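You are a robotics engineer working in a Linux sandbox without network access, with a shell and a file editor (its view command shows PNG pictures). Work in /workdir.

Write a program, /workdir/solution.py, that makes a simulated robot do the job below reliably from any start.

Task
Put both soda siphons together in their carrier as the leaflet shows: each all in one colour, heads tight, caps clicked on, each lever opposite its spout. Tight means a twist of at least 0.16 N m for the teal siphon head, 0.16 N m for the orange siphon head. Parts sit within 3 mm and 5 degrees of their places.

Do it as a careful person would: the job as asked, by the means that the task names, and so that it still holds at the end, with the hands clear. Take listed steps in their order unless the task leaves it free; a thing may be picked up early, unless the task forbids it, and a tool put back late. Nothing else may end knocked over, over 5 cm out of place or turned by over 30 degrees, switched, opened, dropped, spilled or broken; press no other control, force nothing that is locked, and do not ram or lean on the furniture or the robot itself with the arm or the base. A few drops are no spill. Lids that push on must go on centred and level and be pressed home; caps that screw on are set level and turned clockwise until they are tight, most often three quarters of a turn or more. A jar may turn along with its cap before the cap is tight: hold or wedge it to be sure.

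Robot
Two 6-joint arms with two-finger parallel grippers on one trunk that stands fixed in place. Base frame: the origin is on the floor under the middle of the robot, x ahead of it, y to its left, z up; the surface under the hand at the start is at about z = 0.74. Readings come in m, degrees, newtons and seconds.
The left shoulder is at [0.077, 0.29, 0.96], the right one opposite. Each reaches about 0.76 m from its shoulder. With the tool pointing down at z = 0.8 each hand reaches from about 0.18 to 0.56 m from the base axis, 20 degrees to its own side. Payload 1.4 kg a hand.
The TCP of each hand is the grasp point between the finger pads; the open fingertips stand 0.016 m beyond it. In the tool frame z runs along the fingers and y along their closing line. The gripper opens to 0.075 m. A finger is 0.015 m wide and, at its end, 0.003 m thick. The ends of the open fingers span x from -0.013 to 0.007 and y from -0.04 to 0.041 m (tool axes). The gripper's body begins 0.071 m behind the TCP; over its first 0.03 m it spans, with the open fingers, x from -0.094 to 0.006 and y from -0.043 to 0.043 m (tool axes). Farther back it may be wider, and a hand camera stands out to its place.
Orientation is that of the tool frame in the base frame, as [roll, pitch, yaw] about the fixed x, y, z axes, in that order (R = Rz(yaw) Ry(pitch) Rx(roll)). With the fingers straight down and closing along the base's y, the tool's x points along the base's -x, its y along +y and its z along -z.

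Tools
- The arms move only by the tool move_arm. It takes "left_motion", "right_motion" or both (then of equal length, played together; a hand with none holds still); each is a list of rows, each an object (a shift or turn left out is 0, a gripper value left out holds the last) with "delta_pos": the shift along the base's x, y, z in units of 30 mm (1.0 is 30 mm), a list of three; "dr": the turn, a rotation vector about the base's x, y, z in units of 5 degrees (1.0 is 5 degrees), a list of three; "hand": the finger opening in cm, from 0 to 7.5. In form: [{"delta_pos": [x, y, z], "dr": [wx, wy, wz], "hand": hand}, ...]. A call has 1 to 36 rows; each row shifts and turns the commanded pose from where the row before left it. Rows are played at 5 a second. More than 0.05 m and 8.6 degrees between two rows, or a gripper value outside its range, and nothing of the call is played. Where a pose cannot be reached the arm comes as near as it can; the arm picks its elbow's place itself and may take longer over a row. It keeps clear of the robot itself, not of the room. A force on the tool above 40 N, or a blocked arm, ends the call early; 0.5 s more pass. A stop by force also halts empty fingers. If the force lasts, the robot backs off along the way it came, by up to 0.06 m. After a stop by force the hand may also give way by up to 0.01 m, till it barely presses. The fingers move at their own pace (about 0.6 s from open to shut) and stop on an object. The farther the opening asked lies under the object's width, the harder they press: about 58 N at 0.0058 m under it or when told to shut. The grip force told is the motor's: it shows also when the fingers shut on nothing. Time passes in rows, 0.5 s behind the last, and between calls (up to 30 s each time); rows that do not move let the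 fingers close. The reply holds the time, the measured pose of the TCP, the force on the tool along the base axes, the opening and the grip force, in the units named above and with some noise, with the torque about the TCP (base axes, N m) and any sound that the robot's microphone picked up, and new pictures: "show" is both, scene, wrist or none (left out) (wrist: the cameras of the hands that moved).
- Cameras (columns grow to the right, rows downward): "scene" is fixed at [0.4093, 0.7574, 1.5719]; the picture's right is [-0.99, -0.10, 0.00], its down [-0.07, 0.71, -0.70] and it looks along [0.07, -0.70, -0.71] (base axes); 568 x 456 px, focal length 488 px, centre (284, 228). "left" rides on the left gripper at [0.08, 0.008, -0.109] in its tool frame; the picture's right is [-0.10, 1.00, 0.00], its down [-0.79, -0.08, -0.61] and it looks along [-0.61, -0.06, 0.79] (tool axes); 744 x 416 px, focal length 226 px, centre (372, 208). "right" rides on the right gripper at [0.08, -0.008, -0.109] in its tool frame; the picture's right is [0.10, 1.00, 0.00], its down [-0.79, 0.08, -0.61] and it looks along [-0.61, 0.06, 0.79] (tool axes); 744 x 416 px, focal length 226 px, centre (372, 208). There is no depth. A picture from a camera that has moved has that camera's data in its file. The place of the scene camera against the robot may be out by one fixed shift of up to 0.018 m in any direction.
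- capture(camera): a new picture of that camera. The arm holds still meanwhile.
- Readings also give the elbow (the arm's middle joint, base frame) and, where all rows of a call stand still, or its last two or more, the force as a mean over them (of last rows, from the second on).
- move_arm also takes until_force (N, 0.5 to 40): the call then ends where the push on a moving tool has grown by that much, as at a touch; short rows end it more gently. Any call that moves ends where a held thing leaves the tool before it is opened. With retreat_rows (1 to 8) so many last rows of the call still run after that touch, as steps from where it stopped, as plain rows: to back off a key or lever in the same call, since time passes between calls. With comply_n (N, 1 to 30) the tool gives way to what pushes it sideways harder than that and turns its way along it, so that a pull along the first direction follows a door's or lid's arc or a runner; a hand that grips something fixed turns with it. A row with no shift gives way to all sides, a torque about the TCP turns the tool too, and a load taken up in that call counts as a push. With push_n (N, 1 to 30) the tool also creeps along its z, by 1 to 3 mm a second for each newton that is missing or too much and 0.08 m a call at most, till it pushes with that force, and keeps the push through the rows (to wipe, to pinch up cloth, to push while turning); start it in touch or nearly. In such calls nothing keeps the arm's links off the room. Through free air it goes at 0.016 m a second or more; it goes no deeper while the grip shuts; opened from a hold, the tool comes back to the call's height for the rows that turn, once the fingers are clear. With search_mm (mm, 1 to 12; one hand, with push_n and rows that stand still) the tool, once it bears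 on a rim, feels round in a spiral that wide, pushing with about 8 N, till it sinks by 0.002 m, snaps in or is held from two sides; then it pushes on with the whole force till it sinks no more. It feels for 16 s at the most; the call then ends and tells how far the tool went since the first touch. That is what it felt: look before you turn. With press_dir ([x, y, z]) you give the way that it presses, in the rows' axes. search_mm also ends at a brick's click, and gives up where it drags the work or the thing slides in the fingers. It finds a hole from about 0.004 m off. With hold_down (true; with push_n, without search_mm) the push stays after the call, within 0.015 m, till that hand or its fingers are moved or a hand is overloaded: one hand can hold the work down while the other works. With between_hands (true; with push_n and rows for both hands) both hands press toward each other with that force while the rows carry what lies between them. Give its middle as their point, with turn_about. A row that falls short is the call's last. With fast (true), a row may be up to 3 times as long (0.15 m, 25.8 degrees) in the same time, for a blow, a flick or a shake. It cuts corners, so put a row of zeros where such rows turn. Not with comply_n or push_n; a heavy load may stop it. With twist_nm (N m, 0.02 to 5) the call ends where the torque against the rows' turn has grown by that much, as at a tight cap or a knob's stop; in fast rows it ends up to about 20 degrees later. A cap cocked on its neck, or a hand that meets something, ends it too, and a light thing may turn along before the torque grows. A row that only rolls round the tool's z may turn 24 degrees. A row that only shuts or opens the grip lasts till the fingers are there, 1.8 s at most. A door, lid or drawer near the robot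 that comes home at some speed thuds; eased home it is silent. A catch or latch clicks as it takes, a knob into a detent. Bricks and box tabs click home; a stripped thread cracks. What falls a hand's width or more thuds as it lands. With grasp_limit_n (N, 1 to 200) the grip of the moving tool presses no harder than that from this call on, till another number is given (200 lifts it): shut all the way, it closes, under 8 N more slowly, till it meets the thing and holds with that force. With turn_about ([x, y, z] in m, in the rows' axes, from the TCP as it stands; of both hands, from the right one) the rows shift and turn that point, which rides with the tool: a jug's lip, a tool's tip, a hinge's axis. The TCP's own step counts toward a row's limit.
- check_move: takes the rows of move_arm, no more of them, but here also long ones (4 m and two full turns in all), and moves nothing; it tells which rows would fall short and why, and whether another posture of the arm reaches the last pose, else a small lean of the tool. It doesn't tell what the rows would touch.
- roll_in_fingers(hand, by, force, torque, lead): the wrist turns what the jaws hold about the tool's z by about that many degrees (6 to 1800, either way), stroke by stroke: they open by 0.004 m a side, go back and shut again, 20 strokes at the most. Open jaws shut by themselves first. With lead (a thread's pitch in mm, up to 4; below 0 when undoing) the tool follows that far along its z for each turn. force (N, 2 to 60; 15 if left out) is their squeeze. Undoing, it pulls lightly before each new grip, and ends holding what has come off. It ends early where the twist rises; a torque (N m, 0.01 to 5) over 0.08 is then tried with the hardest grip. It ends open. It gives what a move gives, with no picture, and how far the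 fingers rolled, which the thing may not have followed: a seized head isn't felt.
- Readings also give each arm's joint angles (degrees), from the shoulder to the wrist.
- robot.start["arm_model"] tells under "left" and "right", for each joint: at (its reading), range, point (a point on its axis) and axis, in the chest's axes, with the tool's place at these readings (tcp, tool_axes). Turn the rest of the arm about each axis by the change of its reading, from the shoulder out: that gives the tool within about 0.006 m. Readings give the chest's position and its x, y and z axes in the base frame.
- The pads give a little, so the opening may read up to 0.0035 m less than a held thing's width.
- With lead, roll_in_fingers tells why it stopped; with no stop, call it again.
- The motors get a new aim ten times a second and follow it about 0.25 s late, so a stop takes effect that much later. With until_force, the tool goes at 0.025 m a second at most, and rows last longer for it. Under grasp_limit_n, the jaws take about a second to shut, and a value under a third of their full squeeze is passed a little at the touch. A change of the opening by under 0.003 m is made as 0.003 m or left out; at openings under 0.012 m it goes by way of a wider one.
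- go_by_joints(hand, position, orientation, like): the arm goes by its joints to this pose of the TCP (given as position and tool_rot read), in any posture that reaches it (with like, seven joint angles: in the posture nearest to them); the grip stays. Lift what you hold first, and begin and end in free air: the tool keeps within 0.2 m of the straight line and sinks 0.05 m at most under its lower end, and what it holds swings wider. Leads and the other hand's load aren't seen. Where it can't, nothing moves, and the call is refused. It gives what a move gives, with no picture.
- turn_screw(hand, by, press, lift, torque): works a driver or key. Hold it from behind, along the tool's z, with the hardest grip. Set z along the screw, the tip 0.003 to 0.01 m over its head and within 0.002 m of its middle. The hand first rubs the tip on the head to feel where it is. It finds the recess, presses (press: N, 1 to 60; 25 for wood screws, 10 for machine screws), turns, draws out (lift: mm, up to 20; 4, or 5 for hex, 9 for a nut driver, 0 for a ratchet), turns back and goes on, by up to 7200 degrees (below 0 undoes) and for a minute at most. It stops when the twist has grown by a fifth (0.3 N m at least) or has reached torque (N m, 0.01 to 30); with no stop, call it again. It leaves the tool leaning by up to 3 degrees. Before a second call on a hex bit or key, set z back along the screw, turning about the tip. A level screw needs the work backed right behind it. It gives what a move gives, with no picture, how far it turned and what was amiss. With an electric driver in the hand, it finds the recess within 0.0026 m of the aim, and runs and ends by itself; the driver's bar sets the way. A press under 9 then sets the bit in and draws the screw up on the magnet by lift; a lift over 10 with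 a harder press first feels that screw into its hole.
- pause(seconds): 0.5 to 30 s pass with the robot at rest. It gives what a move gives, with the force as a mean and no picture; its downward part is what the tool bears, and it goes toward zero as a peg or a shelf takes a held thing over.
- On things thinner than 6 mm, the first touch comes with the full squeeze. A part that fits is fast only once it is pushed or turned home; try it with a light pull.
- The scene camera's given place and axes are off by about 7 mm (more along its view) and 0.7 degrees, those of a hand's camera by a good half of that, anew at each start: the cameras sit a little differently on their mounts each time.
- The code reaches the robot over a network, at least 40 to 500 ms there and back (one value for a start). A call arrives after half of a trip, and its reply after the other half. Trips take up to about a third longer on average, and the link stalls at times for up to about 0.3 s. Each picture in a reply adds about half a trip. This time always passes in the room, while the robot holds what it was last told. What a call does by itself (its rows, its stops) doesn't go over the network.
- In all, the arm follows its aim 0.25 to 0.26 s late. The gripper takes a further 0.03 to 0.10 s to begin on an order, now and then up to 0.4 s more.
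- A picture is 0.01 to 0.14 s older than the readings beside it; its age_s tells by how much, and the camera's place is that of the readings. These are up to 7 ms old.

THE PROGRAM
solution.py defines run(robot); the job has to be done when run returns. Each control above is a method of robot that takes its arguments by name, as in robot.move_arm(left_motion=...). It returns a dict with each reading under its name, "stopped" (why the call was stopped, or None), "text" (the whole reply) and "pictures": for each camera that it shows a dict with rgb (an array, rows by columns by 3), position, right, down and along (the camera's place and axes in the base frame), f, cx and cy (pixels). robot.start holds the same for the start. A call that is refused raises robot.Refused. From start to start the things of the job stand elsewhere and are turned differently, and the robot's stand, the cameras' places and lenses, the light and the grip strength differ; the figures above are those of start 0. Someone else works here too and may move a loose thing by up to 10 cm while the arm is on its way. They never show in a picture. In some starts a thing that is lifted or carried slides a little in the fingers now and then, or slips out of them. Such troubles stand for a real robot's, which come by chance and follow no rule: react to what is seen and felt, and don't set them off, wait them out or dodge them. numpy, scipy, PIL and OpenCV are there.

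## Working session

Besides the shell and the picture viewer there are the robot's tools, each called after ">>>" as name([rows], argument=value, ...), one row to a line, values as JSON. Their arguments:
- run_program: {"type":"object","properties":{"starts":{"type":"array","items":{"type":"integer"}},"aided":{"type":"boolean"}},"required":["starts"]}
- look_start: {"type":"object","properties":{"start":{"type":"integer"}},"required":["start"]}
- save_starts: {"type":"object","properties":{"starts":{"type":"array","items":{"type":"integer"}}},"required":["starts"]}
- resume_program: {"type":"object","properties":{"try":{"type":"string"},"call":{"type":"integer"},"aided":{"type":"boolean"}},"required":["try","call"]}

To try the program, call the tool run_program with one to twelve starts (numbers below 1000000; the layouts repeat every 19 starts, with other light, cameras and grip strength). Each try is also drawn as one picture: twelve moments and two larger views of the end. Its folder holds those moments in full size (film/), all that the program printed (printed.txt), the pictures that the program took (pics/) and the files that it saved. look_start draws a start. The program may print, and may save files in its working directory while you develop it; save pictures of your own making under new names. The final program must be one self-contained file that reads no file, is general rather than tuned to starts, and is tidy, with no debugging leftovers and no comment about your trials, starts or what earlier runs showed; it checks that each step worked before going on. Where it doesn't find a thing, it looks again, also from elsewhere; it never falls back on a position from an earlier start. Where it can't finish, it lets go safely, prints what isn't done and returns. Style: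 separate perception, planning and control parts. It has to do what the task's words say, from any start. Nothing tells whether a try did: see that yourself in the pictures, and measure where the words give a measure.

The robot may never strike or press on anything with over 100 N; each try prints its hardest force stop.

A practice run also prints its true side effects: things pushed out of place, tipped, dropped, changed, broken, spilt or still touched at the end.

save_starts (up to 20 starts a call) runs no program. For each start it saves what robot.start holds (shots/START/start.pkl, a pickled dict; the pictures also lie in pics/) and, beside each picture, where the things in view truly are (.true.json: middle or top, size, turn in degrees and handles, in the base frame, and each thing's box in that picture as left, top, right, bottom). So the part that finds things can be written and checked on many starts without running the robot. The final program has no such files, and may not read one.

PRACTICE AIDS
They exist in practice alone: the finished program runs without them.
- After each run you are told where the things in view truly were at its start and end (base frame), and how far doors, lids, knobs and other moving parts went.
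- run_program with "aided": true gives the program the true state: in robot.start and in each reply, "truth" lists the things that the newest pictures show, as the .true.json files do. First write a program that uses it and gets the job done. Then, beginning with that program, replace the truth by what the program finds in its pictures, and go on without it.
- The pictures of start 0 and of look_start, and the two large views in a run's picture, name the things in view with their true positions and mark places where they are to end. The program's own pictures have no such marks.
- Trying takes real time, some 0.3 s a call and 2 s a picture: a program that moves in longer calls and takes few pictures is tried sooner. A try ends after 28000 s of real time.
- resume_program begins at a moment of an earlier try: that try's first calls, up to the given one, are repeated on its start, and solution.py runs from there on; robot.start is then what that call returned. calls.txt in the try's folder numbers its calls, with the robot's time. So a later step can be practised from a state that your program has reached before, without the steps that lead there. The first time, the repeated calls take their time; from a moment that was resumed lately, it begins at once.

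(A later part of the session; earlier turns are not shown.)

```bash
cd /workdir && cat src/world.py
```

```text
# ======================================================================================
# Perception: the joint estimate
# ======================================================================================

class Belief:
    """Small corrections x to all frames and to the arms' readings, with their joint covariance P."""

    def __init__(self):
        self.x, self.P = np.zeros(0), np.zeros((0, 0))

    def add(self, spreads, means=0.0):
        slot = slice(len(self.x), len(self.x) + len(spreads))
        self.x, self.P = np.append(self.x, np.zeros(len(spreads)) + means), np.pad(self.P, (0, len(spreads)))
        self.P[slot, slot] = np.diag(np.square(spreads))
        return slot

    def weigh(self, prior, J, info, pull):
        """One Gauss-Newton step from `prior` with evidence on J x. Returns the covariance that would follow."""
        PJ = self.P @ J.T
        gain = np.linalg.solve((np.eye(len(J)) + info @ J @ PJ).T, PJ.T).T
        self.x = prior + gain @ (pull + info @ J @ (self.x - prior))
        P = self.P - gain @ info @ PJ.T
        return (P + P.T) / 2

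    def observe(self, J, miss, spread):
        info = np.diag(1 / np.square(spread))
        self.P = self.weigh(self.x, J, info, info @ miss)

    def rewrite(self, slot, rows):
        """The corrections in a slot become the given mix of all the old ones."""
        self.P[slot] = rows @ self.P
        self.P[:, slot] = self.P @ rows.T


def six(shifts, turns):
    return np.r_[np.broadcast_to(shifts, 3), np.broadcast_to(turns, 3)]


class Frame:
    """A pose that is known only roughly, and rides on a parent frame or on the base."""

    def __init__(self, belief, local=np.eye(4), spread=np.zeros(6), parent=None):
        self.belief, self.local, self.parent = belief, local, parent
        self.slot = belief.add(spread)

    @property
    def T(self):
        own = self.local @ displacement(self.belief.x[self.slot])
        return own if self.parent is None else self.parent.T @ own

    def jacobian(self):
        """The frame's twist in the base frame for each unit of the belief's corrections."""
        J = np.zeros((6, len(self.belief.x))) if self.parent is None else self.parent.jacobian()
        J[:, self.slot] += adjoint(self.T)
        return J

    def against(self, other, point):
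        """The same for a point of this frame, less that of another frame."""
        return adjoint(pose(-point)) @ (self.jacobian() - (0 if other is None else other.jacobian()))

    def doubt(self, other, point):
        """The spread of the frame's pose against another frame, along the base's axes."""
        J = self.against(other, point)
        return np.sqrt(abs(((J @ self.belief.P) * J).sum(1)))

    def put(self, T, parent=None):
        """Gives the frame a new mean pose and parent; what is known of its error stays."""
        self.parent, self.local = parent, T if parent is None else inverse(parent.T) @ T
        self.belief.x[self.slot] = 0

    def take_over(self, frame, parent=None):
        """Takes a frame's present pose and error, and from now on rides on `parent`."""
        J = frame.against(parent, np.zeros(3))
        self.put(frame.T, parent)
        self.belief.rewrite(self.slot, adjoint(inverse(self.T)) @ J)

    def rides_on(self, other):
        return self.parent is not None and (self.parent is other or self.parent.rides_on(other))


class Thing(Frame):
    """A part or fixture. Its play is how it can shift and turn unseen, along the base's axes."""
    SLIDES, LOOSE, FIXED = six((MM, MM, 0), (0, 0, 1.5 * DEG)), six(MM, 2 * DEG), six(0.1 * MM, 0.2 * DEG)

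    def __init__(self, belief, kind, colour):
        super().__init__(belief)
        self.kind, self.colour, self.shape = kind, colour, part_shape(kind, colour)
        self.name = f'{colour} {kind}'
        self.found, self.missed, self.upset, self.play = False, False, False, self.SLIDES

    @property
    def middle(self):
        return carry(self.T, self.shape.middle)

    def attach(self, parent, play):
        """From now on the thing rides on another frame, or on the base."""
        self.take_over(self, parent)
        self.play = play

    def reset(self, T, spread, play, parent=None, camera=None):
        """Starts afresh with the thing at T. If a camera saw it there on the table, it shares that camera's error."""
        self.put(T, parent)
        J = np.zeros((6, len(self.belief.x)))
        if camera is not None:
            ray, seen = T[:3, 3] - camera.T[:3, 3], camera.against(None, T[:3, 3])
            J[:3], J[5] = seen[:3] - np.outer(ray / min(ray[2], -0.3 * norm(ray)), seen[2]), seen[5]
            J[2] = 0
        self.belief.rewrite(self.slot, adjoint(pose(R=T[:3, :3].T)) @ J)
        self.loosen(spread)
        self.found, self.missed, self.play = True, False, play

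    def loosen(self, spread, pivot=None):
        """Adds to the error, along the axes of the pose `pivot` and about its origin."""
        A = adjoint(inverse(self.T) @ (pose(self.middle) if pivot is None else pivot))
        A[5] *= self.kind not in ROUND
        self.belief.P[self.slot, self.slot] += (A * np.square(spread)) @ A.T

    def expect(self, T, spread, frame=None):
        """Takes as evidence that the thing lies at T, a pose that rides on `frame`."""
        self.belief.observe(self.against(frame, T[:3, 3]), mismatch(self.T, T), spread)


class Hand(Frame):
    """Where a tool truly is: the readings, with offsets, give and backlash in the joints, and some wobble."""
    WOBBLE, BACKLASH = six(0.5 * MM, 0.1 * DEG), 0.15 * DEG
    # For each joint: a fixed offset, give under the arm's weight, slack taken up by weight, and by the last move.
    TYPICAL = np.array([[0, 0, 0, 0, 0, 0], [0, .05, .1, .2, .3, 0], [0, 0, 0, 0, .08, .16], [-.14, -.06, -.02, -.02, -.06, -.06]]) * DEG
    SPREADS = np.array([[1, 1, 1.5, 2.5, 2.5, 2.5], [0, .03, .08, .2, .3, 0], [0, 0, 0, .1, .05, .05], [.05] * 6]) * DEG
    JOINT_SIGNS = {'left': (-1, 1, 1, 1, 1, 1), 'right': (1, 1, 1, 1, -1, -1)}

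    def __init__(self, belief, side, reply):
        self.side, self.name = side, f'{side} hand'
        self.foot = Frame(belief, pose(FEET[side]), six(8 * MM, DEG))
        self.errors = belief.add(self.SPREADS.ravel(), self.TYPICAL.ravel())
        self.belief, self.parent, self.slot = belief, self.foot, belief.add(self.WOBBLE)
        self.gap, self.last_way = reply[f'{side}_finger_gap'], np.zeros(6)
        self.take(self.joints_in(reply))
        read = pose(FEET[side]) @ forward(self.reading)
        self.camera = Frame(belief, inverse(read) @ View(reply['pictures'][side]).T, six((3 * MM, 3 * MM, 5 * MM), 0.4 * DEG), self)
        self.fingers = [Finger(self, sign) for sign in FINGERS]
        belief.observe(self.against(None, read[:3, 3])[:3], np.zeros(3), np.full(3, 8 * MM))

    def joints_in(self, reply):
        """The joint readings, refined by the reading of the tool's pose."""
        q = (np.delete(reply[f'{self.side}_joint angles'], 2) - (0, 0, 0, 0, 90, 0)) * self.JOINT_SIGNS[self.side] * DEG
        R = Rotation.from_euler('xyz', reply[f'{self.side}_tool_rot'], degrees=True).as_matrix()
        T, frames = pose(np.subtract(reply[f'{self.side}_position'], FEET[self.side]), R), joint_frames(q)
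        weights = six(DEG / MM, 1)
        J = joint_twists(frames, T[:3, 3]) * weights[:, None]
        return q + np.linalg.solve(J.T @ J + np.eye(6), J.T @ (weights * mismatch(frames[6], T)))

    def causes_at(self, q):
        torques = weight_torques(q)
        return np.array([np.ones(6), torques, np.tanh(torques / 0.05), self.last_way])

    def take(self, reading):
        self.reading, self.causes = reading, self.causes_at(reading)

    def offsets(self, causes):
        return (causes * self.belief.x[self.errors].reshape(4, 6)).sum(0)

    def follow(self, reply, path=None):
        """Takes in new readings, after a move along `path` or after holding still."""
        self.gap, reading = reply[f'{self.side}_finger_gap'], self.joints_in(reply)
        travel = abs(reading - self.reading).max()
        if path is None and travel < 0.15 * DEG:
            return
        q = self.reading
        for later in [] if path is None else path:
            later = np.where(abs(later - reading) > DEG, later, q)
            self.last_way, q = np.clip(self.last_way + (later - q) / self.BACKLASH, -1, 1), later
        self.last_way = np.clip(self.last_way + (reading - q) / self.BACKLASH, -1, 1)
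        self.take(reading)
        self.forget_wobble(0.96 * math.exp(-travel / (8 * DEG)))

    def forget_wobble(self, kept, size=1.0):
        self.belief.x[self.slot] *= kept
        self.belief.rewrite(self.slot, kept * np.eye(len(self.belief.x))[self.slot])
        self.belief.P[self.slot, self.slot] += (1 - kept ** 2) * np.diag((size * self.WOBBLE) ** 2)

    @property
    def joints(self):
        return self.reading + self.offsets(self.causes)

    @property
    def local(self):
        return forward(self.joints)

    def frames(self, readings):
        """The true frames of the joints and the tool at other readings."""
        return self.foot.T @ joint_frames(readings + self.offsets(self.causes))

    def readings_for(self, tools):
        """The readings at which the tool truly is at these poses, or NaN."""
        return joints_for(inverse(self.foot.T) @ tools @ displacement(-self.belief.x[self.slot])) - self.offsets(self.causes)

    def jacobian(self):
        J = super().jacobian()
        J[:, self.errors] += np.tile(joint_twists(self.frames(self.reading), np.zeros(3)), 4) * self.causes.ravel()
        return J

    def bodies(self, reading=None):
        """The arm's own (shape, pose, margin), as it may hide things or be in the way."""
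        frames = self.frames(self.reading if reading is None else reading)
        T = frames[6] @ displacement(self.belief.x[self.slot])
        return ([(shape, T @ shift(y=sign * self.gap / 2), 1.5 * MM) for sign, shape in FINGERS.items()]
                + [(PALM, T, 3 * MM), (CAMERA_BODY, T, 3 * MM)] + [(shape, frames[joint], 8 * MM) for joint, shape in LINKS])


class Finger:
    """An empty finger, whose outline tells how the camera sits on the hand."""

    def __init__(self, hand, sign):
        self.hand, self.sign, self.shape, self.jacobian = hand, sign, FINGERS[sign], hand.jacobian

    @property
    def T(self):
        return self.hand.T @ shift(y=self.sign * self.hand.gap / 2)


class Sighting:
    """What one view tells of one thing."""
    POINT_NOISE, EDGE_BIAS, SHAPE_ERROR = 0.3, 0.2, six(0.12 * MM, 0.15 * DEG)

    def __init__(self, view, thing):
        self.view, self.thing = view, thing
        self.outline = outline = Outline(view, thing.shape, thing.T)
        if isinstance(thing, Finger) and len(outline):
            backdrop = sample(view.val, outline.across(np.array([10.0])))[:, 0]
            outline.keep(outline.rim & (outline.local[:, 2] > -0.044) & (backdrop > 110))

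    def seek(self, P, narrowing):
        """Looks for the outline as far off as it may be. Returns the widest reach, in pixels."""
        outline, T = self.outline, self.thing.T
        outline.pixels = self.view.project(carry(T, outline.local))[0]
        self.J = self.thing.jacobian() - self.view.camera.jacobian()
        slopes = outline.slopes(self.view, T)[1]
        spreads = np.sqrt(abs(((slopes @ (self.J @ P @ self.J.T)) * slopes).sum(1)))
        self.reach = np.clip(np.minimum(3 * spreads + 1, 18) * narrowing, 1.8, None)
        self.offsets, self.clear = outline.seek_edge(self.view, self.reach)
        wide = (self.reach > 5) & ~np.isin(outline.colours, GREYS)
        if wide.any():
            offsets, clear = outline.seek_colour(self.view, self.reach)
            self.offsets[wide], self.clear[wide] = offsets[wide], clear[wide]
        return self.reach.max()

    def evidence(self, sharpness):
        """Information on the thing's twist against the camera, and the pull on it, less what may be bias."""
        T = self.thing.T
        moved, slopes = self.outline.slopes(self.view, T)
        self.misses = self.offsets - moved
        weights = self.clear / (1 + (self.misses * sharpness / self.reach) ** 2) ** 2
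        weights *= min(1, self.outline.spacing / 4) / (self.POINT_NOISE * np.maximum(1, self.reach / 3)) ** 2
        A = np.column_stack([slopes, self.outline.rim])
        bias = np.diag([0] * 6 + [self.EDGE_BIAS])
        bias[:6, :6] = adjoint(pose(carry(T, self.outline.local.mean(0)))) * self.SHAPE_ERROR
        info, pull = A.T @ (A * weights[:, None]), A.T @ (weights * self.misses)
        lessen = np.linalg.inv(np.eye(7) + info @ bias @ bias.T)
        return (lessen @ info)[:6, :6], (lessen @ pull)[:6]

    def judge(self):
        """How long the visible rim is, and how much of it has the right colour inside and an edge on it."""
        outline = self.outline
        main = outline.rim & (outline.colours != 'steel')
        self.length = main.sum() * outline.spacing
        inside = outline.material(self.view, np.array([-6.0, -4, -3, -2, -1])).max(1) > 0.4
        self.coloured = inside[main].mean() if main.any() else 0
        depths = self.view.project(carry(self.thing.T, outline.local))[1]
        self.edged = ((self.clear > 0.1) & (abs(self.misses) < 0.6 + 0.3 * MM * self.view.f / depths))[main].mean() if main.any() else 0
        self.telling = self.length > 45
        self.agrees = self.coloured > 0.55 and self.edged > 0.3


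class World:
    """All that is believed about the things and the hands, and the latest views of them."""
    MEMORY = 12

    def __init__(self, reply):
        self.belief = belief = Belief()
        self.hands = {side: Hand(belief, side, reply) for side in FEET}
        self.cameras = {side: hand.camera for side, hand in self.hands.items()}
        self.cameras['scene'] = Frame(belief, View(reply['pictures']['scene']).T, six(14 * MM, 0.6 * DEG))
        self.balances = {name: View(reply['pictures'][name]).balance for name in self.cameras}
        self.views, self.spare_frames = [], [Frame(belief) for _ in range(self.MEMORY)]
        self.leaflet, self.carrier, self.stand = (Thing(belief, *pair) for pair in
                                                  (('leaflet', 'paper'), ('carrier', 'wood'), ('stand', 'brown')))
        self.bottles, self.heads, self.caps = ([Thing(belief, kind, colour) for colour in ('teal', 'orange')]
                                               for kind in ('bottle', 'head', 'cap'))
        self.seals, self.pins, self.tubes = ([Thing(belief, *pair) for _ in range(2)] for pair in
                                             (('seal', 'red'), ('pin', 'brass'), ('tube', 'white')))
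        self.things = [self.leaflet, self.carrier, *self.bottles, self.stand, *self.tubes, *self.heads, *self.caps,
                       *self.seals, *self.pins]

    def known(self):
        return [thing for thing in self.things if thing.found]

    def other(self, hand):
        return next(other for other in self.hands.values() if other is not hand)

    def load_of(self, hand):
        return next((thing for thing in self.known() if thing.parent is hand), None)

    def view_of(self, name, picture):
        view = View(picture, self.balances[name])
        view.name, view.camera, view.T, view.robot_cover = name, self.cameras[name], self.cameras[name].T, None
        return view

    def robot_bodies(self, view):
        if view.robot_cover is not None:
            return view.robot_bodies
        return [body for side, hand in self.hands.items() for body in hand.bodies()
                if side != view.name or body[0] in (PALM, *FINGERS.values())]

    def remember(self, view):
        """Notes with a view where the camera and the robot were, so that it can be searched later."""
        frame = self.spare_frames.pop() if self.spare_frames else self.views.pop(0).camera
        frame.take_over(view.camera)
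        view.camera, view.T, view.robot_bodies = frame, frame.T, self.robot_bodies(view)
        view.robot_cover = np.zeros(view.size[::-1], np.uint8)
        for shape, T, _ in view.robot_bodies:
            view.paint(view.robot_cover, shape.solids, T)
        self.views.append(view)

    def sightings(self, view, things):
        sightings = [Sighting(view, thing) for thing in things]
        bodies = [(thing.shape, thing.T, MM) for thing in self.known()] + self.robot_bodies(view)
        if any(isinstance(thing, Finger) for thing in things):
            bodies = [(shape, T, 0) for shape, T, _ in bodies]
        drop_hidden(view, [sighting.outline for sighting in sightings], bodies)
        return [sighting for sighting in sightings if len(sighting.outline) > 5]

    def fit(self, view, things, prior=None):
        """Moves the belief till the outlines of the things lie on the picture's edges."""
        belief = self.belief
        prior = belief.x.copy() if prior is None else prior
        narrowing, reach, sightings = 1.0, math.inf, []
        while reach > 1.8:
            view.T = view.camera.T
            if reach > 4:
                sightings = self.sightings(view, things)
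            if not sightings:
                return {}
            reach = max(sighting.seek(belief.P, narrowing) for sighting in sightings)
            narrowing *= 0.55
            J = np.vstack([sighting.J for sighting in sightings])
            for sharpness in (1.5, 2.5, 3):
                infos, pulls = zip(*(sighting.evidence(sharpness) for sighting in sightings))
                P = belief.weigh(prior, J, block_diag(*infos), np.concatenate(pulls))
                view.T = view.camera.T
        belief.P = P
        for sighting in sightings:
            sighting.judge()
        return {sighting.thing: sighting for sighting in sightings}

    def aim(self, view, things):
        """Fits a camera whose direction is still rough: first tries turns of it for the best overlap of colours."""
        prior = self.belief.x.copy()
        steps = np.arange(-10, 10.1, 1.25) * DEG
        turns = np.array(list(itertools.product(steps, steps, steps[::4] * 0.8)))
        scores = np.zeros(len(turns))
        view.T = view.camera.T
        for thing in things:
            points = carry(thing.T, thing.shape.skin[::len(thing.shape.skin) // 60])
            seen = carry(pose(R=Rotation.from_rotvec(-turns).as_matrix()) @ inverse(view.T), points)
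            pixels = view.centre + view.f * seen[..., :2] / np.maximum(seen[..., 2:], 1e-3)
            blurred = cv2.GaussianBlur(view.mask(thing.colour), (0, 0), 2) * (thing.colour not in GREYS)
            scores += (sample(blurred, pixels) * view.shows(pixels, seen[..., 2])).sum(1)
        best = turns[np.argmax(scores - 0.03 * (norm(turns, axis=1) / DEG) ** 2)]
        info = np.eye(3) / (0.3 * DEG) ** 2
        self.belief.weigh(prior, view.camera.jacobian()[3:], info, info @ view.T[:3, :3] @ best)
        return self.fit(view, things, prior)

    def track(self, view):
        """Fits a view. A thing that fits badly may have shifted; one that isn't there is left out and marked as missed."""
        belief = self.belief
        things = [thing for thing in self.known() if thing is not self.leaflet]
        fit = self.aim if view.camera.doubt(self.carrier, view.T[:3, 3])[3:].max() > DEG else self.fit
        x, P = belief.x.copy(), belief.P.copy()

        def attempt(shifted, absent):
            belief.x, belief.P = x.copy(), P.copy()
            for thing in shifted:
                thing.loosen(5 * thing.play)
            return fit(view, [thing for thing in things if thing not in absent])

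        first = attempt([], [])
        doubtful = [thing for thing, sighting in first.items() if sighting.telling and sighting.edged < 0.65]
        second = attempt(doubtful, []) if doubtful else {}
        shifted = [thing for thing in doubtful if thing in second and second[thing].edged > max(first[thing].edged + 0.2, 0.55)]
        best = {thing: second[thing] if thing in shifted else first[thing] for thing in first}
        absent = [thing for thing, sighting in best.items() if not sighting.agrees]
        for thing, sighting in best.items():
            thing.missed = not sighting.agrees if sighting.telling else thing.missed
        return attempt(shifted, absent) if doubtful or absent else first
```

```bash
cd /workdir && cat src/find.py src/plan.py
```

```text
# ======================================================================================
# Perception: finding things
# ======================================================================================

TABLE_X, TABLE_Y = (0.19, 0.95), (-0.76, 0.68)


class Finder:
    """Looks for things on the table in some views, wherever nothing else is known to be."""

    def __init__(self, world, views):
        self.world, self.views = world, views
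        for view in views:
            view.T = view.camera.T

    def uncovered(self, view, thing):
        """1 where the picture shows neither the robot nor another known thing."""
        cover = view.robot_cover.copy()
        for other in self.world.known():
            if other not in (thing, self.world.leaflet) and not other.rides_on(thing):
                view.paint(cover, other.shape.solids, other.T)
        return (cv2.dilate(cover, np.ones((3, 3), np.uint8)) == 0).astype(np.float32)

    @staticmethod
    def match(view, free, thing, T, slack):
        """Slides the silhouette up to `slack` pixels over its colour: the best score, the share in view, the slide."""
        pixels, depths = view.project(carry(T, thing.shape.skin[::7]))
        if not view.shows(pixels, depths).any() or depths.min() < 0.03:
            return 0.0, 0.0, np.zeros(2)
        extent = np.ptp(pixels, axis=0)
        scale = min(3.0, 44 / extent.max())
        corner, size = pixels.min(0) - 6 / scale, (extent * scale).astype(int) + 13
        inside = np.zeros(size[::-1], np.uint8)
        view.paint(inside, [s for s in thing.shape.solids if s.colour == thing.colour], T, corner, scale, 1)
        ring = cv2.dilate(inside, np.ones((7, 7), np.uint8)) - inside
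        pad = int(slack * scale) + 1
        warp = np.column_stack([np.eye(2) * scale, (0.5 - corner) * scale - 0.5 + pad])
        mask, free = (cv2.warpAffine(image, warp, tuple(size + 2 * pad)) for image in (view.mask(thing.colour), free))
        seen = cv2.matchTemplate(free, inside.astype(np.float32), cv2.TM_CCORR)
        scores = cv2.matchTemplate(mask * free, (2.0 * inside - 0.8 * ring).astype(np.float32), cv2.TM_CCORR) - seen
        best, area = np.unravel_index(scores.argmax(), scores.shape), max(1, inside.sum())
        weight = min(1.0, math.sqrt(area) / scale / 20)
        return weight * scores[best] / area, weight * seen[best] / area, (np.array(best[::-1]) - pad) / scale

    def possible(self, view, point):
        leaflet = self.world.leaflet
        back = inverse(leaflet.T)
        return (TABLE_X[0] < point[0] < TABLE_X[1] and TABLE_Y[0] < point[1] < TABLE_Y[1]
                and not (leaflet.found and leaflet.shape.hides(carry(back, [point]), carry(back, view.T[:3, 3]))[0]))

    def guesses(self, view, free, thing, near):
        """For each patch of the thing's colour and each way to rest, the poses that fit the patch best."""
        patches = cv2.morphologyEx((view.mask(thing.colour) * free > 0.5).astype(np.uint8), cv2.MORPH_CLOSE, np.ones((3, 3), np.uint8))
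        _, _, stats, middles = cv2.connectedComponentsWithStats(patches)
        for (_, _, width, height, area), pixel in zip(stats[1:], middles[1:]):
            for lean, spins in RESTS[thing.kind][:None if thing.upset else 1]:
                rest = resting(thing.shape, lean, spins[0] if spins else 0)
                spot = view.at_height(pixel, carry(rest, thing.shape.middle)[2])
                span = np.ptp(thing.shape.solids[0].skin, axis=0).mean() * view.f / view.project(spot)[1]
                if area < max(8, 0.1 * span ** 2) or not self.possible(view, spot) or near and norm(spot[:2] - near[0][:2]) > near[1]:
                    continue
                trials = []
                for yaw in range(0, 360, 15) if spins else range(0, 180, 6) if thing.kind in ('carrier', 'stand') else [0]:
                    T = shift(*spot[:2]) @ turn('z', yaw * DEG) @ rest
                    score, _, slide = self.match(view, free, thing, T, max(width, height, span) / 2)
                    trials.append((score, pose(view.at_height(pixel + slide, spot[2]) - spot) @ T))
                trials.sort(key=lambda trial: -trial[0])
                yield from (T for score, T in trials[:4] if score > 0.03)

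    def agreement(self, frees, thing, T):
        """How well all the views bear out a pose, from -1 to 1."""
        results = [self.match(view, free, thing, T, 1.5 + 2 * MM * view.f / norm(T[:3, 3] - view.T[:3, 3]))
                   for view, free in zip(self.views, frees)]
        return sum(result[0] for result in results) / (0.3 + sum(result[1] for result in results))

    def best_pose(self, thing, near=None):
        """The best supported pose on the table and its agreement; `near` is a point and a radius."""
        frees = [self.uncovered(view, thing) for view in self.views]
        guesses = [T for view, free in zip(self.views, frees) for T in self.guesses(view, free, thing, near)]
        return max(((T, self.agreement(frees, thing, T)) for T in guesses), key=lambda pair: pair[1], default=(None, -1))

    def best_spin(self, thing, T, spins):
        """Which of these turns about its own axis puts the spout or lever on edges in the pictures."""
        metal = Shape([solid for solid in thing.shape.solids if solid.colour == 'steel'])
        scores = np.zeros(len(spins))
        for view in self.views:
            outlines = [Outline(view, metal, T @ turn('z', spin), 50) for spin in spins]
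            others = [(other.shape, other.T, 0) for other in self.world.known() if other is not thing]
            drop_hidden(view, outlines, [(Shape(thing.shape.solids[:1]), T, 0), *others, *view.robot_bodies])
            for k, outline in enumerate(outlines):
                outline.keep(outline.rim)
                if len(outline):
                    sharp = outline.contrast(view, np.arange(-4, 4.1, 0.5))[:, 5:-5].max(1)
                    grey = outline.material(view, np.array([-2.0]))[:, 0]
                    scores[k] += outline.spacing * (np.minimum(sharp / 12, 1) * (0.3 + 0.7 * grey) - 0.5).sum()
        return T @ turn('z', spins[scores.argmax()])

    def with_spin(self, thing, T):
        """Completes a pose that was found by colour alone."""
        if thing.kind not in ('head', 'cap'):
            return T
        if abs(T[2, 2]) > 0.5:
            return self.best_spin(thing, T, np.arange(0, 360, 8) * DEG)
        spins = np.array(dict(RESTS[thing.kind])[90]) * DEG
        return self.best_spin(thing, T @ turn('z', math.pi - heading(T[2, :2] * [1, -1])), spins)

    def leaflet_pose(self):
        """The pose at which the leaflet's rim has light paper inside and something darker outside."""
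        width, height, lean = LEAFLET
        t = np.linspace(0.03, 0.97, 10)[:, None]
        corners = np.array([(0, -width / 2, 0), (0, -width / 2, height), (0, width / 2, height), (0, width / 2, 0)]) * MM
        sides = list(zip(corners, np.roll(corners, -1, 0)))
        rim = np.vstack([a + t * (b - a) for a, b in sides])
        outward = np.repeat([unit(np.cross(b - a, (-1, 0, 0))) for a, b in sides], len(t), 0)
        best, spans = np.array([0.75, 0, 0]), np.array([0.2, 0.5, 40 * DEG])
        for step in (0.02, 0.008, 0.003):
            trials = best + np.array(list(itertools.product(*(np.arange(-s, s + 1e-6, d) for s, d in zip(spans, np.array([1, 1, 4]) * step)))))
            poses = shift(trials[:, 0], trials[:, 1], TABLE) @ turn('z', trials[:, 2]) @ turn('y', lean * DEG)
            scores = np.zeros(len(trials))
            for view in self.views:
                light = cv2.GaussianBlur(view.val * (view.sat < 0.3), (0, 0), 1.5)
                (inner, depths), (outer, _) = (view.project(carry(poses, rim + sign * step * outward)) for sign in (-0.7, 0.7))
                clear = view.shows(inner, depths) & view.shows(outer, depths) & (sample(view.robot_cover, outer) == 0)
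                inner, outer = sample(light, inner), sample(light, outer)
                scores += (clear * (inner > 110) * (np.clip((inner - outer) / 35, -1, 1) - 0.3)).sum(1) - 0.3 * (clear * (inner <= 110)).sum(1)
            best, spans = trials[scores.argmax()], np.array([2, 2, 8]) * step
        return shift(best[0], best[1], TABLE) @ turn('z', best[2])
# ======================================================================================
# Planning: free space
# ======================================================================================

PARKED = np.array([0, -20, 105, 55, 0, 0]) * DEG
PARKED_YAW = {'left': 25 * DEG, 'right': -25 * DEG}


def balls(points, radius):
    return np.column_stack([points, np.full(len(points), radius)])


# The arm as balls (middle, radius); parts far from the fingertips are given some room to spare.
LINK_BALLS = [(joint, balls(np.linspace(a, b, 2 + int(norm(np.subtract(b, a)) / 35)) * MM, (radius + 8) * MM))
              for joint, a, b, radius in RODS]
BODY_BALLS = balls(thin_out(np.vstack([PALM.skin, CAMERA_BODY.skin]), 0.018), 9 * MM)
FINGER_SKIN = FINGERS[1].skin
FINGER_BALLS = np.vstack([balls(thin_out(FINGER_SKIN[FINGER_SKIN[:, 2] > -0.015], 0.004), 0),
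                          balls(thin_out(FINGER_SKIN[FINGER_SKIN[:, 2] <= -0.015], 0.012), 3 * MM)])


def hand_balls(gap):
    finger = FINGER_BALLS + (0, gap / 2, 0, 0)
    return np.vstack([BODY_BALLS, finger, finger * (1, -1, 1, 1)])


def room_distance(points):
    """The distance to the table, the wall and the robot's own stand."""
    x, y, z = np.moveaxis(points, -1, 0)
    stand = np.max([x - 0.17, abs(y) - 0.45, z - 0.885], 0)
    return np.min([z - TABLE, y - TABLE_Y[0] + 0.02, stand, np.hypot(x + 0.07, y) - 0.06], 0)


def obstacles_for(world, hand, but=()):
    """The things that a hand doesn't carry, as (shape, pose, margin)."""
    return [(thing.shape, thing.T, 0.01 if thing is world.leaflet else 0) for thing in world.known()
            if thing not in but and not thing.rides_on(hand)]


def clearance(hand, readings, gap, obstacles, load=None):
    """How far the arm and its load keep from everything at each of these readings, up to 4 cm."""
    on_tool = hand_balls(gap)
    if load is not None:
        on_tool = np.vstack([on_tool, balls(carry(inverse(hand.T) @ load.T, thin_out(load.shape.skin, 0.008)), 0)])
    frames, groups = hand.frames(readings), [*LINK_BALLS, (6, on_tool)]
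    points = np.concatenate([carry(frames[:, joint], own[:, :3]) for joint, own in groups], 1)
    radii = np.broadcast_to(np.concatenate([own[:, 3] for _, own in groups]), points.shape[:2])
    gaps = np.minimum(room_distance(points) - radii, 0.04)
    for shape, T, margin in obstacles:
        offsets = points - carry(T, shape.middle)
        near = np.einsum('...i,...i', offsets, offsets) < (shape.radius + margin + radii + gaps) ** 2
        if near.any():
            gaps[near] = np.minimum(gaps[near], shape.distance(carry(inverse(T), points[near])) - radii[near] - margin)
    return gaps.min(1)


def strain(readings):
    """How awkward postures are; infinite out of reach."""
    room = np.nan_to_num(np.minimum(readings - JOINT_LOW, JOINT_HIGH - readings), nan=0.0)
    cost = (np.maximum(1 - room / (25 * DEG), 0) ** 2).sum(-1) * 2 + (readings[..., 4] / (80 * DEG)) ** 2
    return np.where(room.min(-1) > 3 * DEG, cost, np.inf)


def span(a, b):
    """About how far the hand travels between two postures."""
    return norm((b - a) * (0.55, 0.55, 0.45, 0.27, 0.22, 0.12), axis=-1)


def find_route(world, hand, goal, gap):
    """Postures that lead from the present one to the goal by free straight lines, or None."""
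    obstacles, load = obstacles_for(world, hand) + world.other(hand).bodies(), world.load_of(hand)
    ends = np.array([hand.reading, goal])
    at_ends = clearance(hand, ends, gap, obstacles, load)

    def free(a, b):
        path = np.linspace(a, b, 2 + int(span(a, b) / 0.012))
        need = np.minimum((at_ends[:, None] - 2 * MM + 0.2 * span(ends[:, None], path)).min(0), 0.025)
        return (clearance(hand, path, gap, obstacles, load) >= need).all()

    tools = hand.frames(ends)[:, 6]
    inward = unit((hand.foot.T[:3, 3] - tools[:, :3, 3]) * (1, 1, 0))
    nodes = np.vstack([ends, *(hand.readings_for(pose(back * inward + up * UP) @ tools)
                               for up in (0.04, 0.1, 0.18) for back in (0, 0.08, 0.18)),
                       *(ends - (0, lift * DEG, 0, 0, 0, 0) for lift in (12, 30))])
    for extra in (0, 60):
        wild = np.random.default_rng(0).normal((ends.mean(0) + PARKED) / 2, 25 * DEG, (extra, 6))
        nodes = np.vstack([nodes, wild])
        nodes = np.vstack([ends, nodes[2:][np.isfinite(strain(nodes[2:]))]])
        lengths, checked = span(nodes[:, None], nodes) + 0.05, set()
        while True:
            distances, before = dijkstra(lengths, indices=1, return_predecessors=True)
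            if np.isinf(distances[0]):
                break
            chain = [0]
            while chain[-1] != 1:
                chain.append(before[chain[-1]])
            blocked = next((pair for pair in zip(chain, chain[1:])
                            if pair not in checked and (checked.add(pair) or not free(*nodes[list(pair)]))), None)
            if blocked is None:
                return nodes[chain[1:]]
            lengths[blocked] = lengths[blocked[::-1]] = np.inf
    return None


def find_viewpoint(world, hand, points, across=None, also_clear=(), through=(), nearest=0.19, jitter=0.0):
    """A posture from which the hand's camera has the points in plain sight, best square to the direction `across`."""
    target, mount = points.mean(0), inverse(hand.T) @ hand.camera.T
    bearing, drop, distance, aside = np.array(list(itertools.product(
        np.arange(-120, 121, 12) * DEG, np.array([15, 27, 40, 55, 70]) * DEG, nearest * np.array([1, 1.25, 1.6, 2.1]),
        np.array([-30, 0, 30]) * DEG))).T
    sights = np.column_stack([np.cos(bearing) * np.cos(drop), np.sin(bearing) * np.cos(drop), -np.sin(drop)])
    tools = tool_pose(target - distance[:, None] * sights, bearing + aside, 75 * DEG - drop) @ pose(-mount[:3, 3])
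    readings = hand.readings_for(tools)
    costs = strain(readings) / 2 + 2 * distance / nearest + span(hand.reading, readings) + abs(aside) / 2 + drop
    costs += np.random.default_rng(len(world.views) + int(1e6 * abs(target[0]))).normal(0, jitter, len(costs))
    if across is not None:
        costs += 6 * (sights @ across) ** 2
    bodies, opaque = (obstacles_for(world, hand, but) + world.other(hand).bodies() for but in ((), through))
    for k in np.argsort(costs)[:min(300, np.isfinite(costs).sum())]:
        eye = (tools[k] @ mount)[:3, 3]
        hidden = np.any([shape.hides(carry(inverse(T), points), carry(inverse(T), eye), margin) for shape, T, margin in opaque], 0)
        if hidden.mean() < 0.3 and clearance(hand, readings[[k]], hand.gap, bodies + list(also_clear))[0] > 0.02:
            return readings[k]
    return None


# ======================================================================================
# Planning: grasps, and places to take hold anew
# ======================================================================================

# Bands to grip, the better one first: the heights that the fingers keep between, the width, and
# the z on the pads at which the part's axis passes (all in mm).
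BANDS = {'bottle': [(118, 137, 31.6, 3)], 'seal': [(6, 15, 27, 10)], 'tube': [(128, 142, 18, 9), (95, 126, 8, 12)],
         'head': [(40, 50, 33, 9), (6, 29, 41.4, 6)], 'pin': [(21, 32, 15.6, 10)], 'cap': [(4, 22, 33.6, 6)]}
SPINS, LEANS = np.arange(0, 360, 15) * DEG, np.arange(-180, 180, 7.5) * DEG
OPENING = 0.016


@functools.cache
def grasps_of(kind):
    """The ways to hold a kind of part: the tool's poses in the part's frame, the widths and what each costs."""
    shape, grasps = part_shape(kind, ''), []
    tip = np.array([(FINGER_NEAR, 0, 16), (-4.4, 0, 16), (-9.7, 0, 12), (-16, 0, 3)]) * MM
    for (rank, band), lean in itertools.product(enumerate(BANDS[kind]), LEANS):
        low, high, width, depth = np.multiply(band, MM)
        G = tool_pose((0, 0, 0), 0, lean) @ shift(MM, 0, -depth)
        heights = carry(G, tip)[:, 2]
        G = shift(z=low - heights.min() if abs(lean) < 91 * DEG else high - heights.max()) @ G
        axis = np.outer(np.arange(low, high, MM / 2), UP)
        touch = (FINGERS[1].distance(carry(inverse(G), axis) + (0, MM, 0)) < 0).sum() * MM / 2
        spun = turn('z', SPINS[:1 if kind in ROUND else None]) @ G
        hand = np.vstack([hand_balls(width + 0.004), hand_balls(width + OPENING)[len(BODY_BALLS):]])
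        gaps = (shape.distance(carry(spun, hand[:, :3])) - hand[:, 3]).min(1)
        metal = np.min([solid.distance(carry(spun, hand[:, :3])).min(1) for solid in shape.solids[1:]] + [np.ones(len(spun))], 0)
        if touch > 3.5 * MM:
            costs = 0.5 * rank + 3 * MM / touch + np.maximum(1 - metal / 0.008, 0) ** 2
            grasps += [(T, width, cost) for T, gap, cost in zip(spun, gaps, costs) if gap > 1.2 * MM]
    return [np.array(column) for column in zip(*grasps)]


def free_spots(world, part):
    """Places on the table, within easy reach, with room for a part and a hand around it."""
    spots = np.array(list(itertools.product(np.arange(0.3, 0.53, 0.025), np.arange(-0.5, 0.51, 0.025), [TABLE + 0.01])))
    room = np.min([thing.shape.distance(carry(inverse(thing.T), spots)) for thing in world.known() if thing is not part], 0)
    chosen = []
    for k in np.argsort(-np.minimum(room, 0.12) + 0.01 * abs(spots[:, 1])):
        if room[k] > part.shape.radius / 2 + 0.035 and all(norm(spots[k] - other) > 0.07 for other in chosen):
            chosen.append(spots[k])
    return chosen


class Leg:
    """One hand at one place of a part: the part's pose, the tool's pose on it, and the width there."""

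    def __init__(self, hand, place, grasp, width, rise, at_goal):
        self.hand, self.place, self.grasp, self.width, self.rise, self.at_goal = hand, place, grasp, width, rise, at_goal

    @property
    def tool(self):
        return self.place @ self.grasp


class Transfer:
    """The ways to bring a part from where it is (station 0) to its goal (station 1), perhaps by stations on the table."""
    REGRASP = 4.0

    def __init__(self, world, part, goals, rises, by_table):
        self.world, self.part, self.hands = world, part, list(world.hands.values())
        self.grasps, self.widths, grasp_costs = grasps_of(part.kind)
        self.held = None
        if part.parent in self.hands:
            self.grasps = np.concatenate([self.grasps, [inverse(part.T) @ part.parent.T]])
            self.widths, grasp_costs = np.append(self.widths, part.parent.gap), np.append(grasp_costs, 0)
            self.held = 2 * (len(self.grasps) - 1) + self.hands.index(part.parent)
        alike = turn('z', SPINS[:None if part.kind in ROUND else 1])
        stations = [(part.T @ alike)[:None if self.held is None else 0], goals] + (self.table_stations(alike) if by_table else [])
        self.places, self.stations = np.concatenate(stations), np.repeat(range(len(stations)), [len(own) for own in stations])
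        self.rises = np.append(rises, np.full(len(stations) - 2, 0.045))[self.stations]

        ups = self.places[:, 2, :3]
        slant, pitch = ups @ self.grasps[:, :3, 1].T, ups @ self.grasps[:, :3, 2].T
        camera_low = self.places[:, 2, 3:] + ups @ carry(self.grasps, (0.1, 0, -0.097)).T
        place, grasp = np.nonzero((abs(slant) < np.where(abs(ups[:, 2:]) < 0.5, 0.75, 0.2)) & (pitch < 0.1) & (camera_low > TABLE + 0.005))
        costs = grasp_costs[grasp] / 2 + 5 * slant[place, grasp] ** 2 + 0.4 * (1 + pitch[place, grasp])
        costs = np.column_stack([costs + self.strains(hand, place, grasp) for hand in self.hands])
        edge, side = np.nonzero(np.isfinite(costs))
        self.place, self.hold, self.cost = place[edge], 2 * grasp[edge] + side, costs[edge, side]
        self.station, self.checked = self.stations[self.place], np.zeros(len(edge), bool)

    def table_stations(self, alike):
        part, rests = self.part, []
        for lean, spins in RESTS[part.kind]:
            if lean == 0 or lean < 180 and (part.kind in ('head', 'tube') or part.T[2, 2] < 0.5 and part.upset):
                yaws = SPINS[:1] if lean == 0 and part.kind in ROUND else SPINS[::2]
                rests += [turn('z', yaw) @ resting(part.shape, lean, spin) for spin in spins or [0] for yaw in yaws]
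        return [shift(*spot[:2]) @ rest @ alike for spot in free_spots(self.world, part) for rest in rests]

    def strains(self, hand, place, grasp):
        tools = self.places[place] @ self.grasps[grasp]
        costs = strain(hand.readings_for(tools))
        near = np.isfinite(costs)
        costs[near] += strain(hand.readings_for(shift(z=self.rises[place[near]]) @ tools[near]))
        return costs / 2

    def leg(self, edge):
        place, (grasp, side) = self.place[edge], divmod(self.hold[edge], 2)
        return Leg(self.hands[side], self.places[place], self.grasps[grasp], self.widths[grasp], self.rises[place], self.station[edge] == 1)

    def check(self, edge):
        """Adds to an edge's cost for how near the hand comes to things on its way down and up."""
        leg = self.leg(edge)
        readings = leg.hand.readings_for(shift(z=np.linspace(0.004, leg.rise, 4)) @ leg.tool)
        obstacles = obstacles_for(self.world, leg.hand, [self.part])
        room = min(clearance(leg.hand, readings, leg.width + OPENING, obstacles + [(self.part.shape, leg.place, -0.003)]))
        self.cost[edge] += 3 * max(1 - room / 0.008, 0) ** 2 if room > 0.002 else np.inf
        self.checked[edge] = True

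    def best_leg(self):
        """What to do next on the cheapest way: where to take the part, or where to put it if it is held."""
        while True:
            left = np.full(self.stations.max() + 2, np.inf)
            left[1] = 0
            for _ in range(4):
                putting, onward = self.cost + left[self.station], np.full(2 * len(self.grasps), np.inf)
                np.minimum.at(onward, self.hold, putting)
                taking = np.where(self.hold == self.held, np.inf, self.cost + onward[self.hold] + self.REGRASP)
                np.minimum.at(left, self.station, taking)
            chain, options = [], np.nonzero(self.station == 0 if self.held is None else self.hold == self.held)[0]
            holding = self.held is not None
            while not (chain and self.station[chain[-1]] == 1):
                totals = (self.cost + left[self.station] if holding else taking)[options]
                if not np.isfinite(totals).any() or len(chain) > 10:
                    return None
                chain.append(options[totals.argmin()])
                if not self.checked[chain[-1]]:
                    ranked = options[np.argsort(totals)[:np.isfinite(totals).sum()]]
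                    for edge in ranked[~self.checked[ranked]][:6]:
                        self.check(edge)
                    break
                options = np.nonzero(self.station == self.station[chain[-1]] if holding else self.hold == self.hold[chain[-1]])[0]
                holding = not holding
            else:
                self.chain, self.total = chain, sum(self.cost[chain])
                return self.leg(chain[0])


def next_leg(world, part, goals, rises):
    """The next leg of a part's way; straight to the goal unless that is too awkward."""
    direct = Transfer(world, part, goals, rises, False)
    leg = direct.best_leg()
    if leg is not None and direct.total < Transfer.REGRASP + 2:
        return leg
    return Transfer(world, part, goals, rises, True).best_leg()
```

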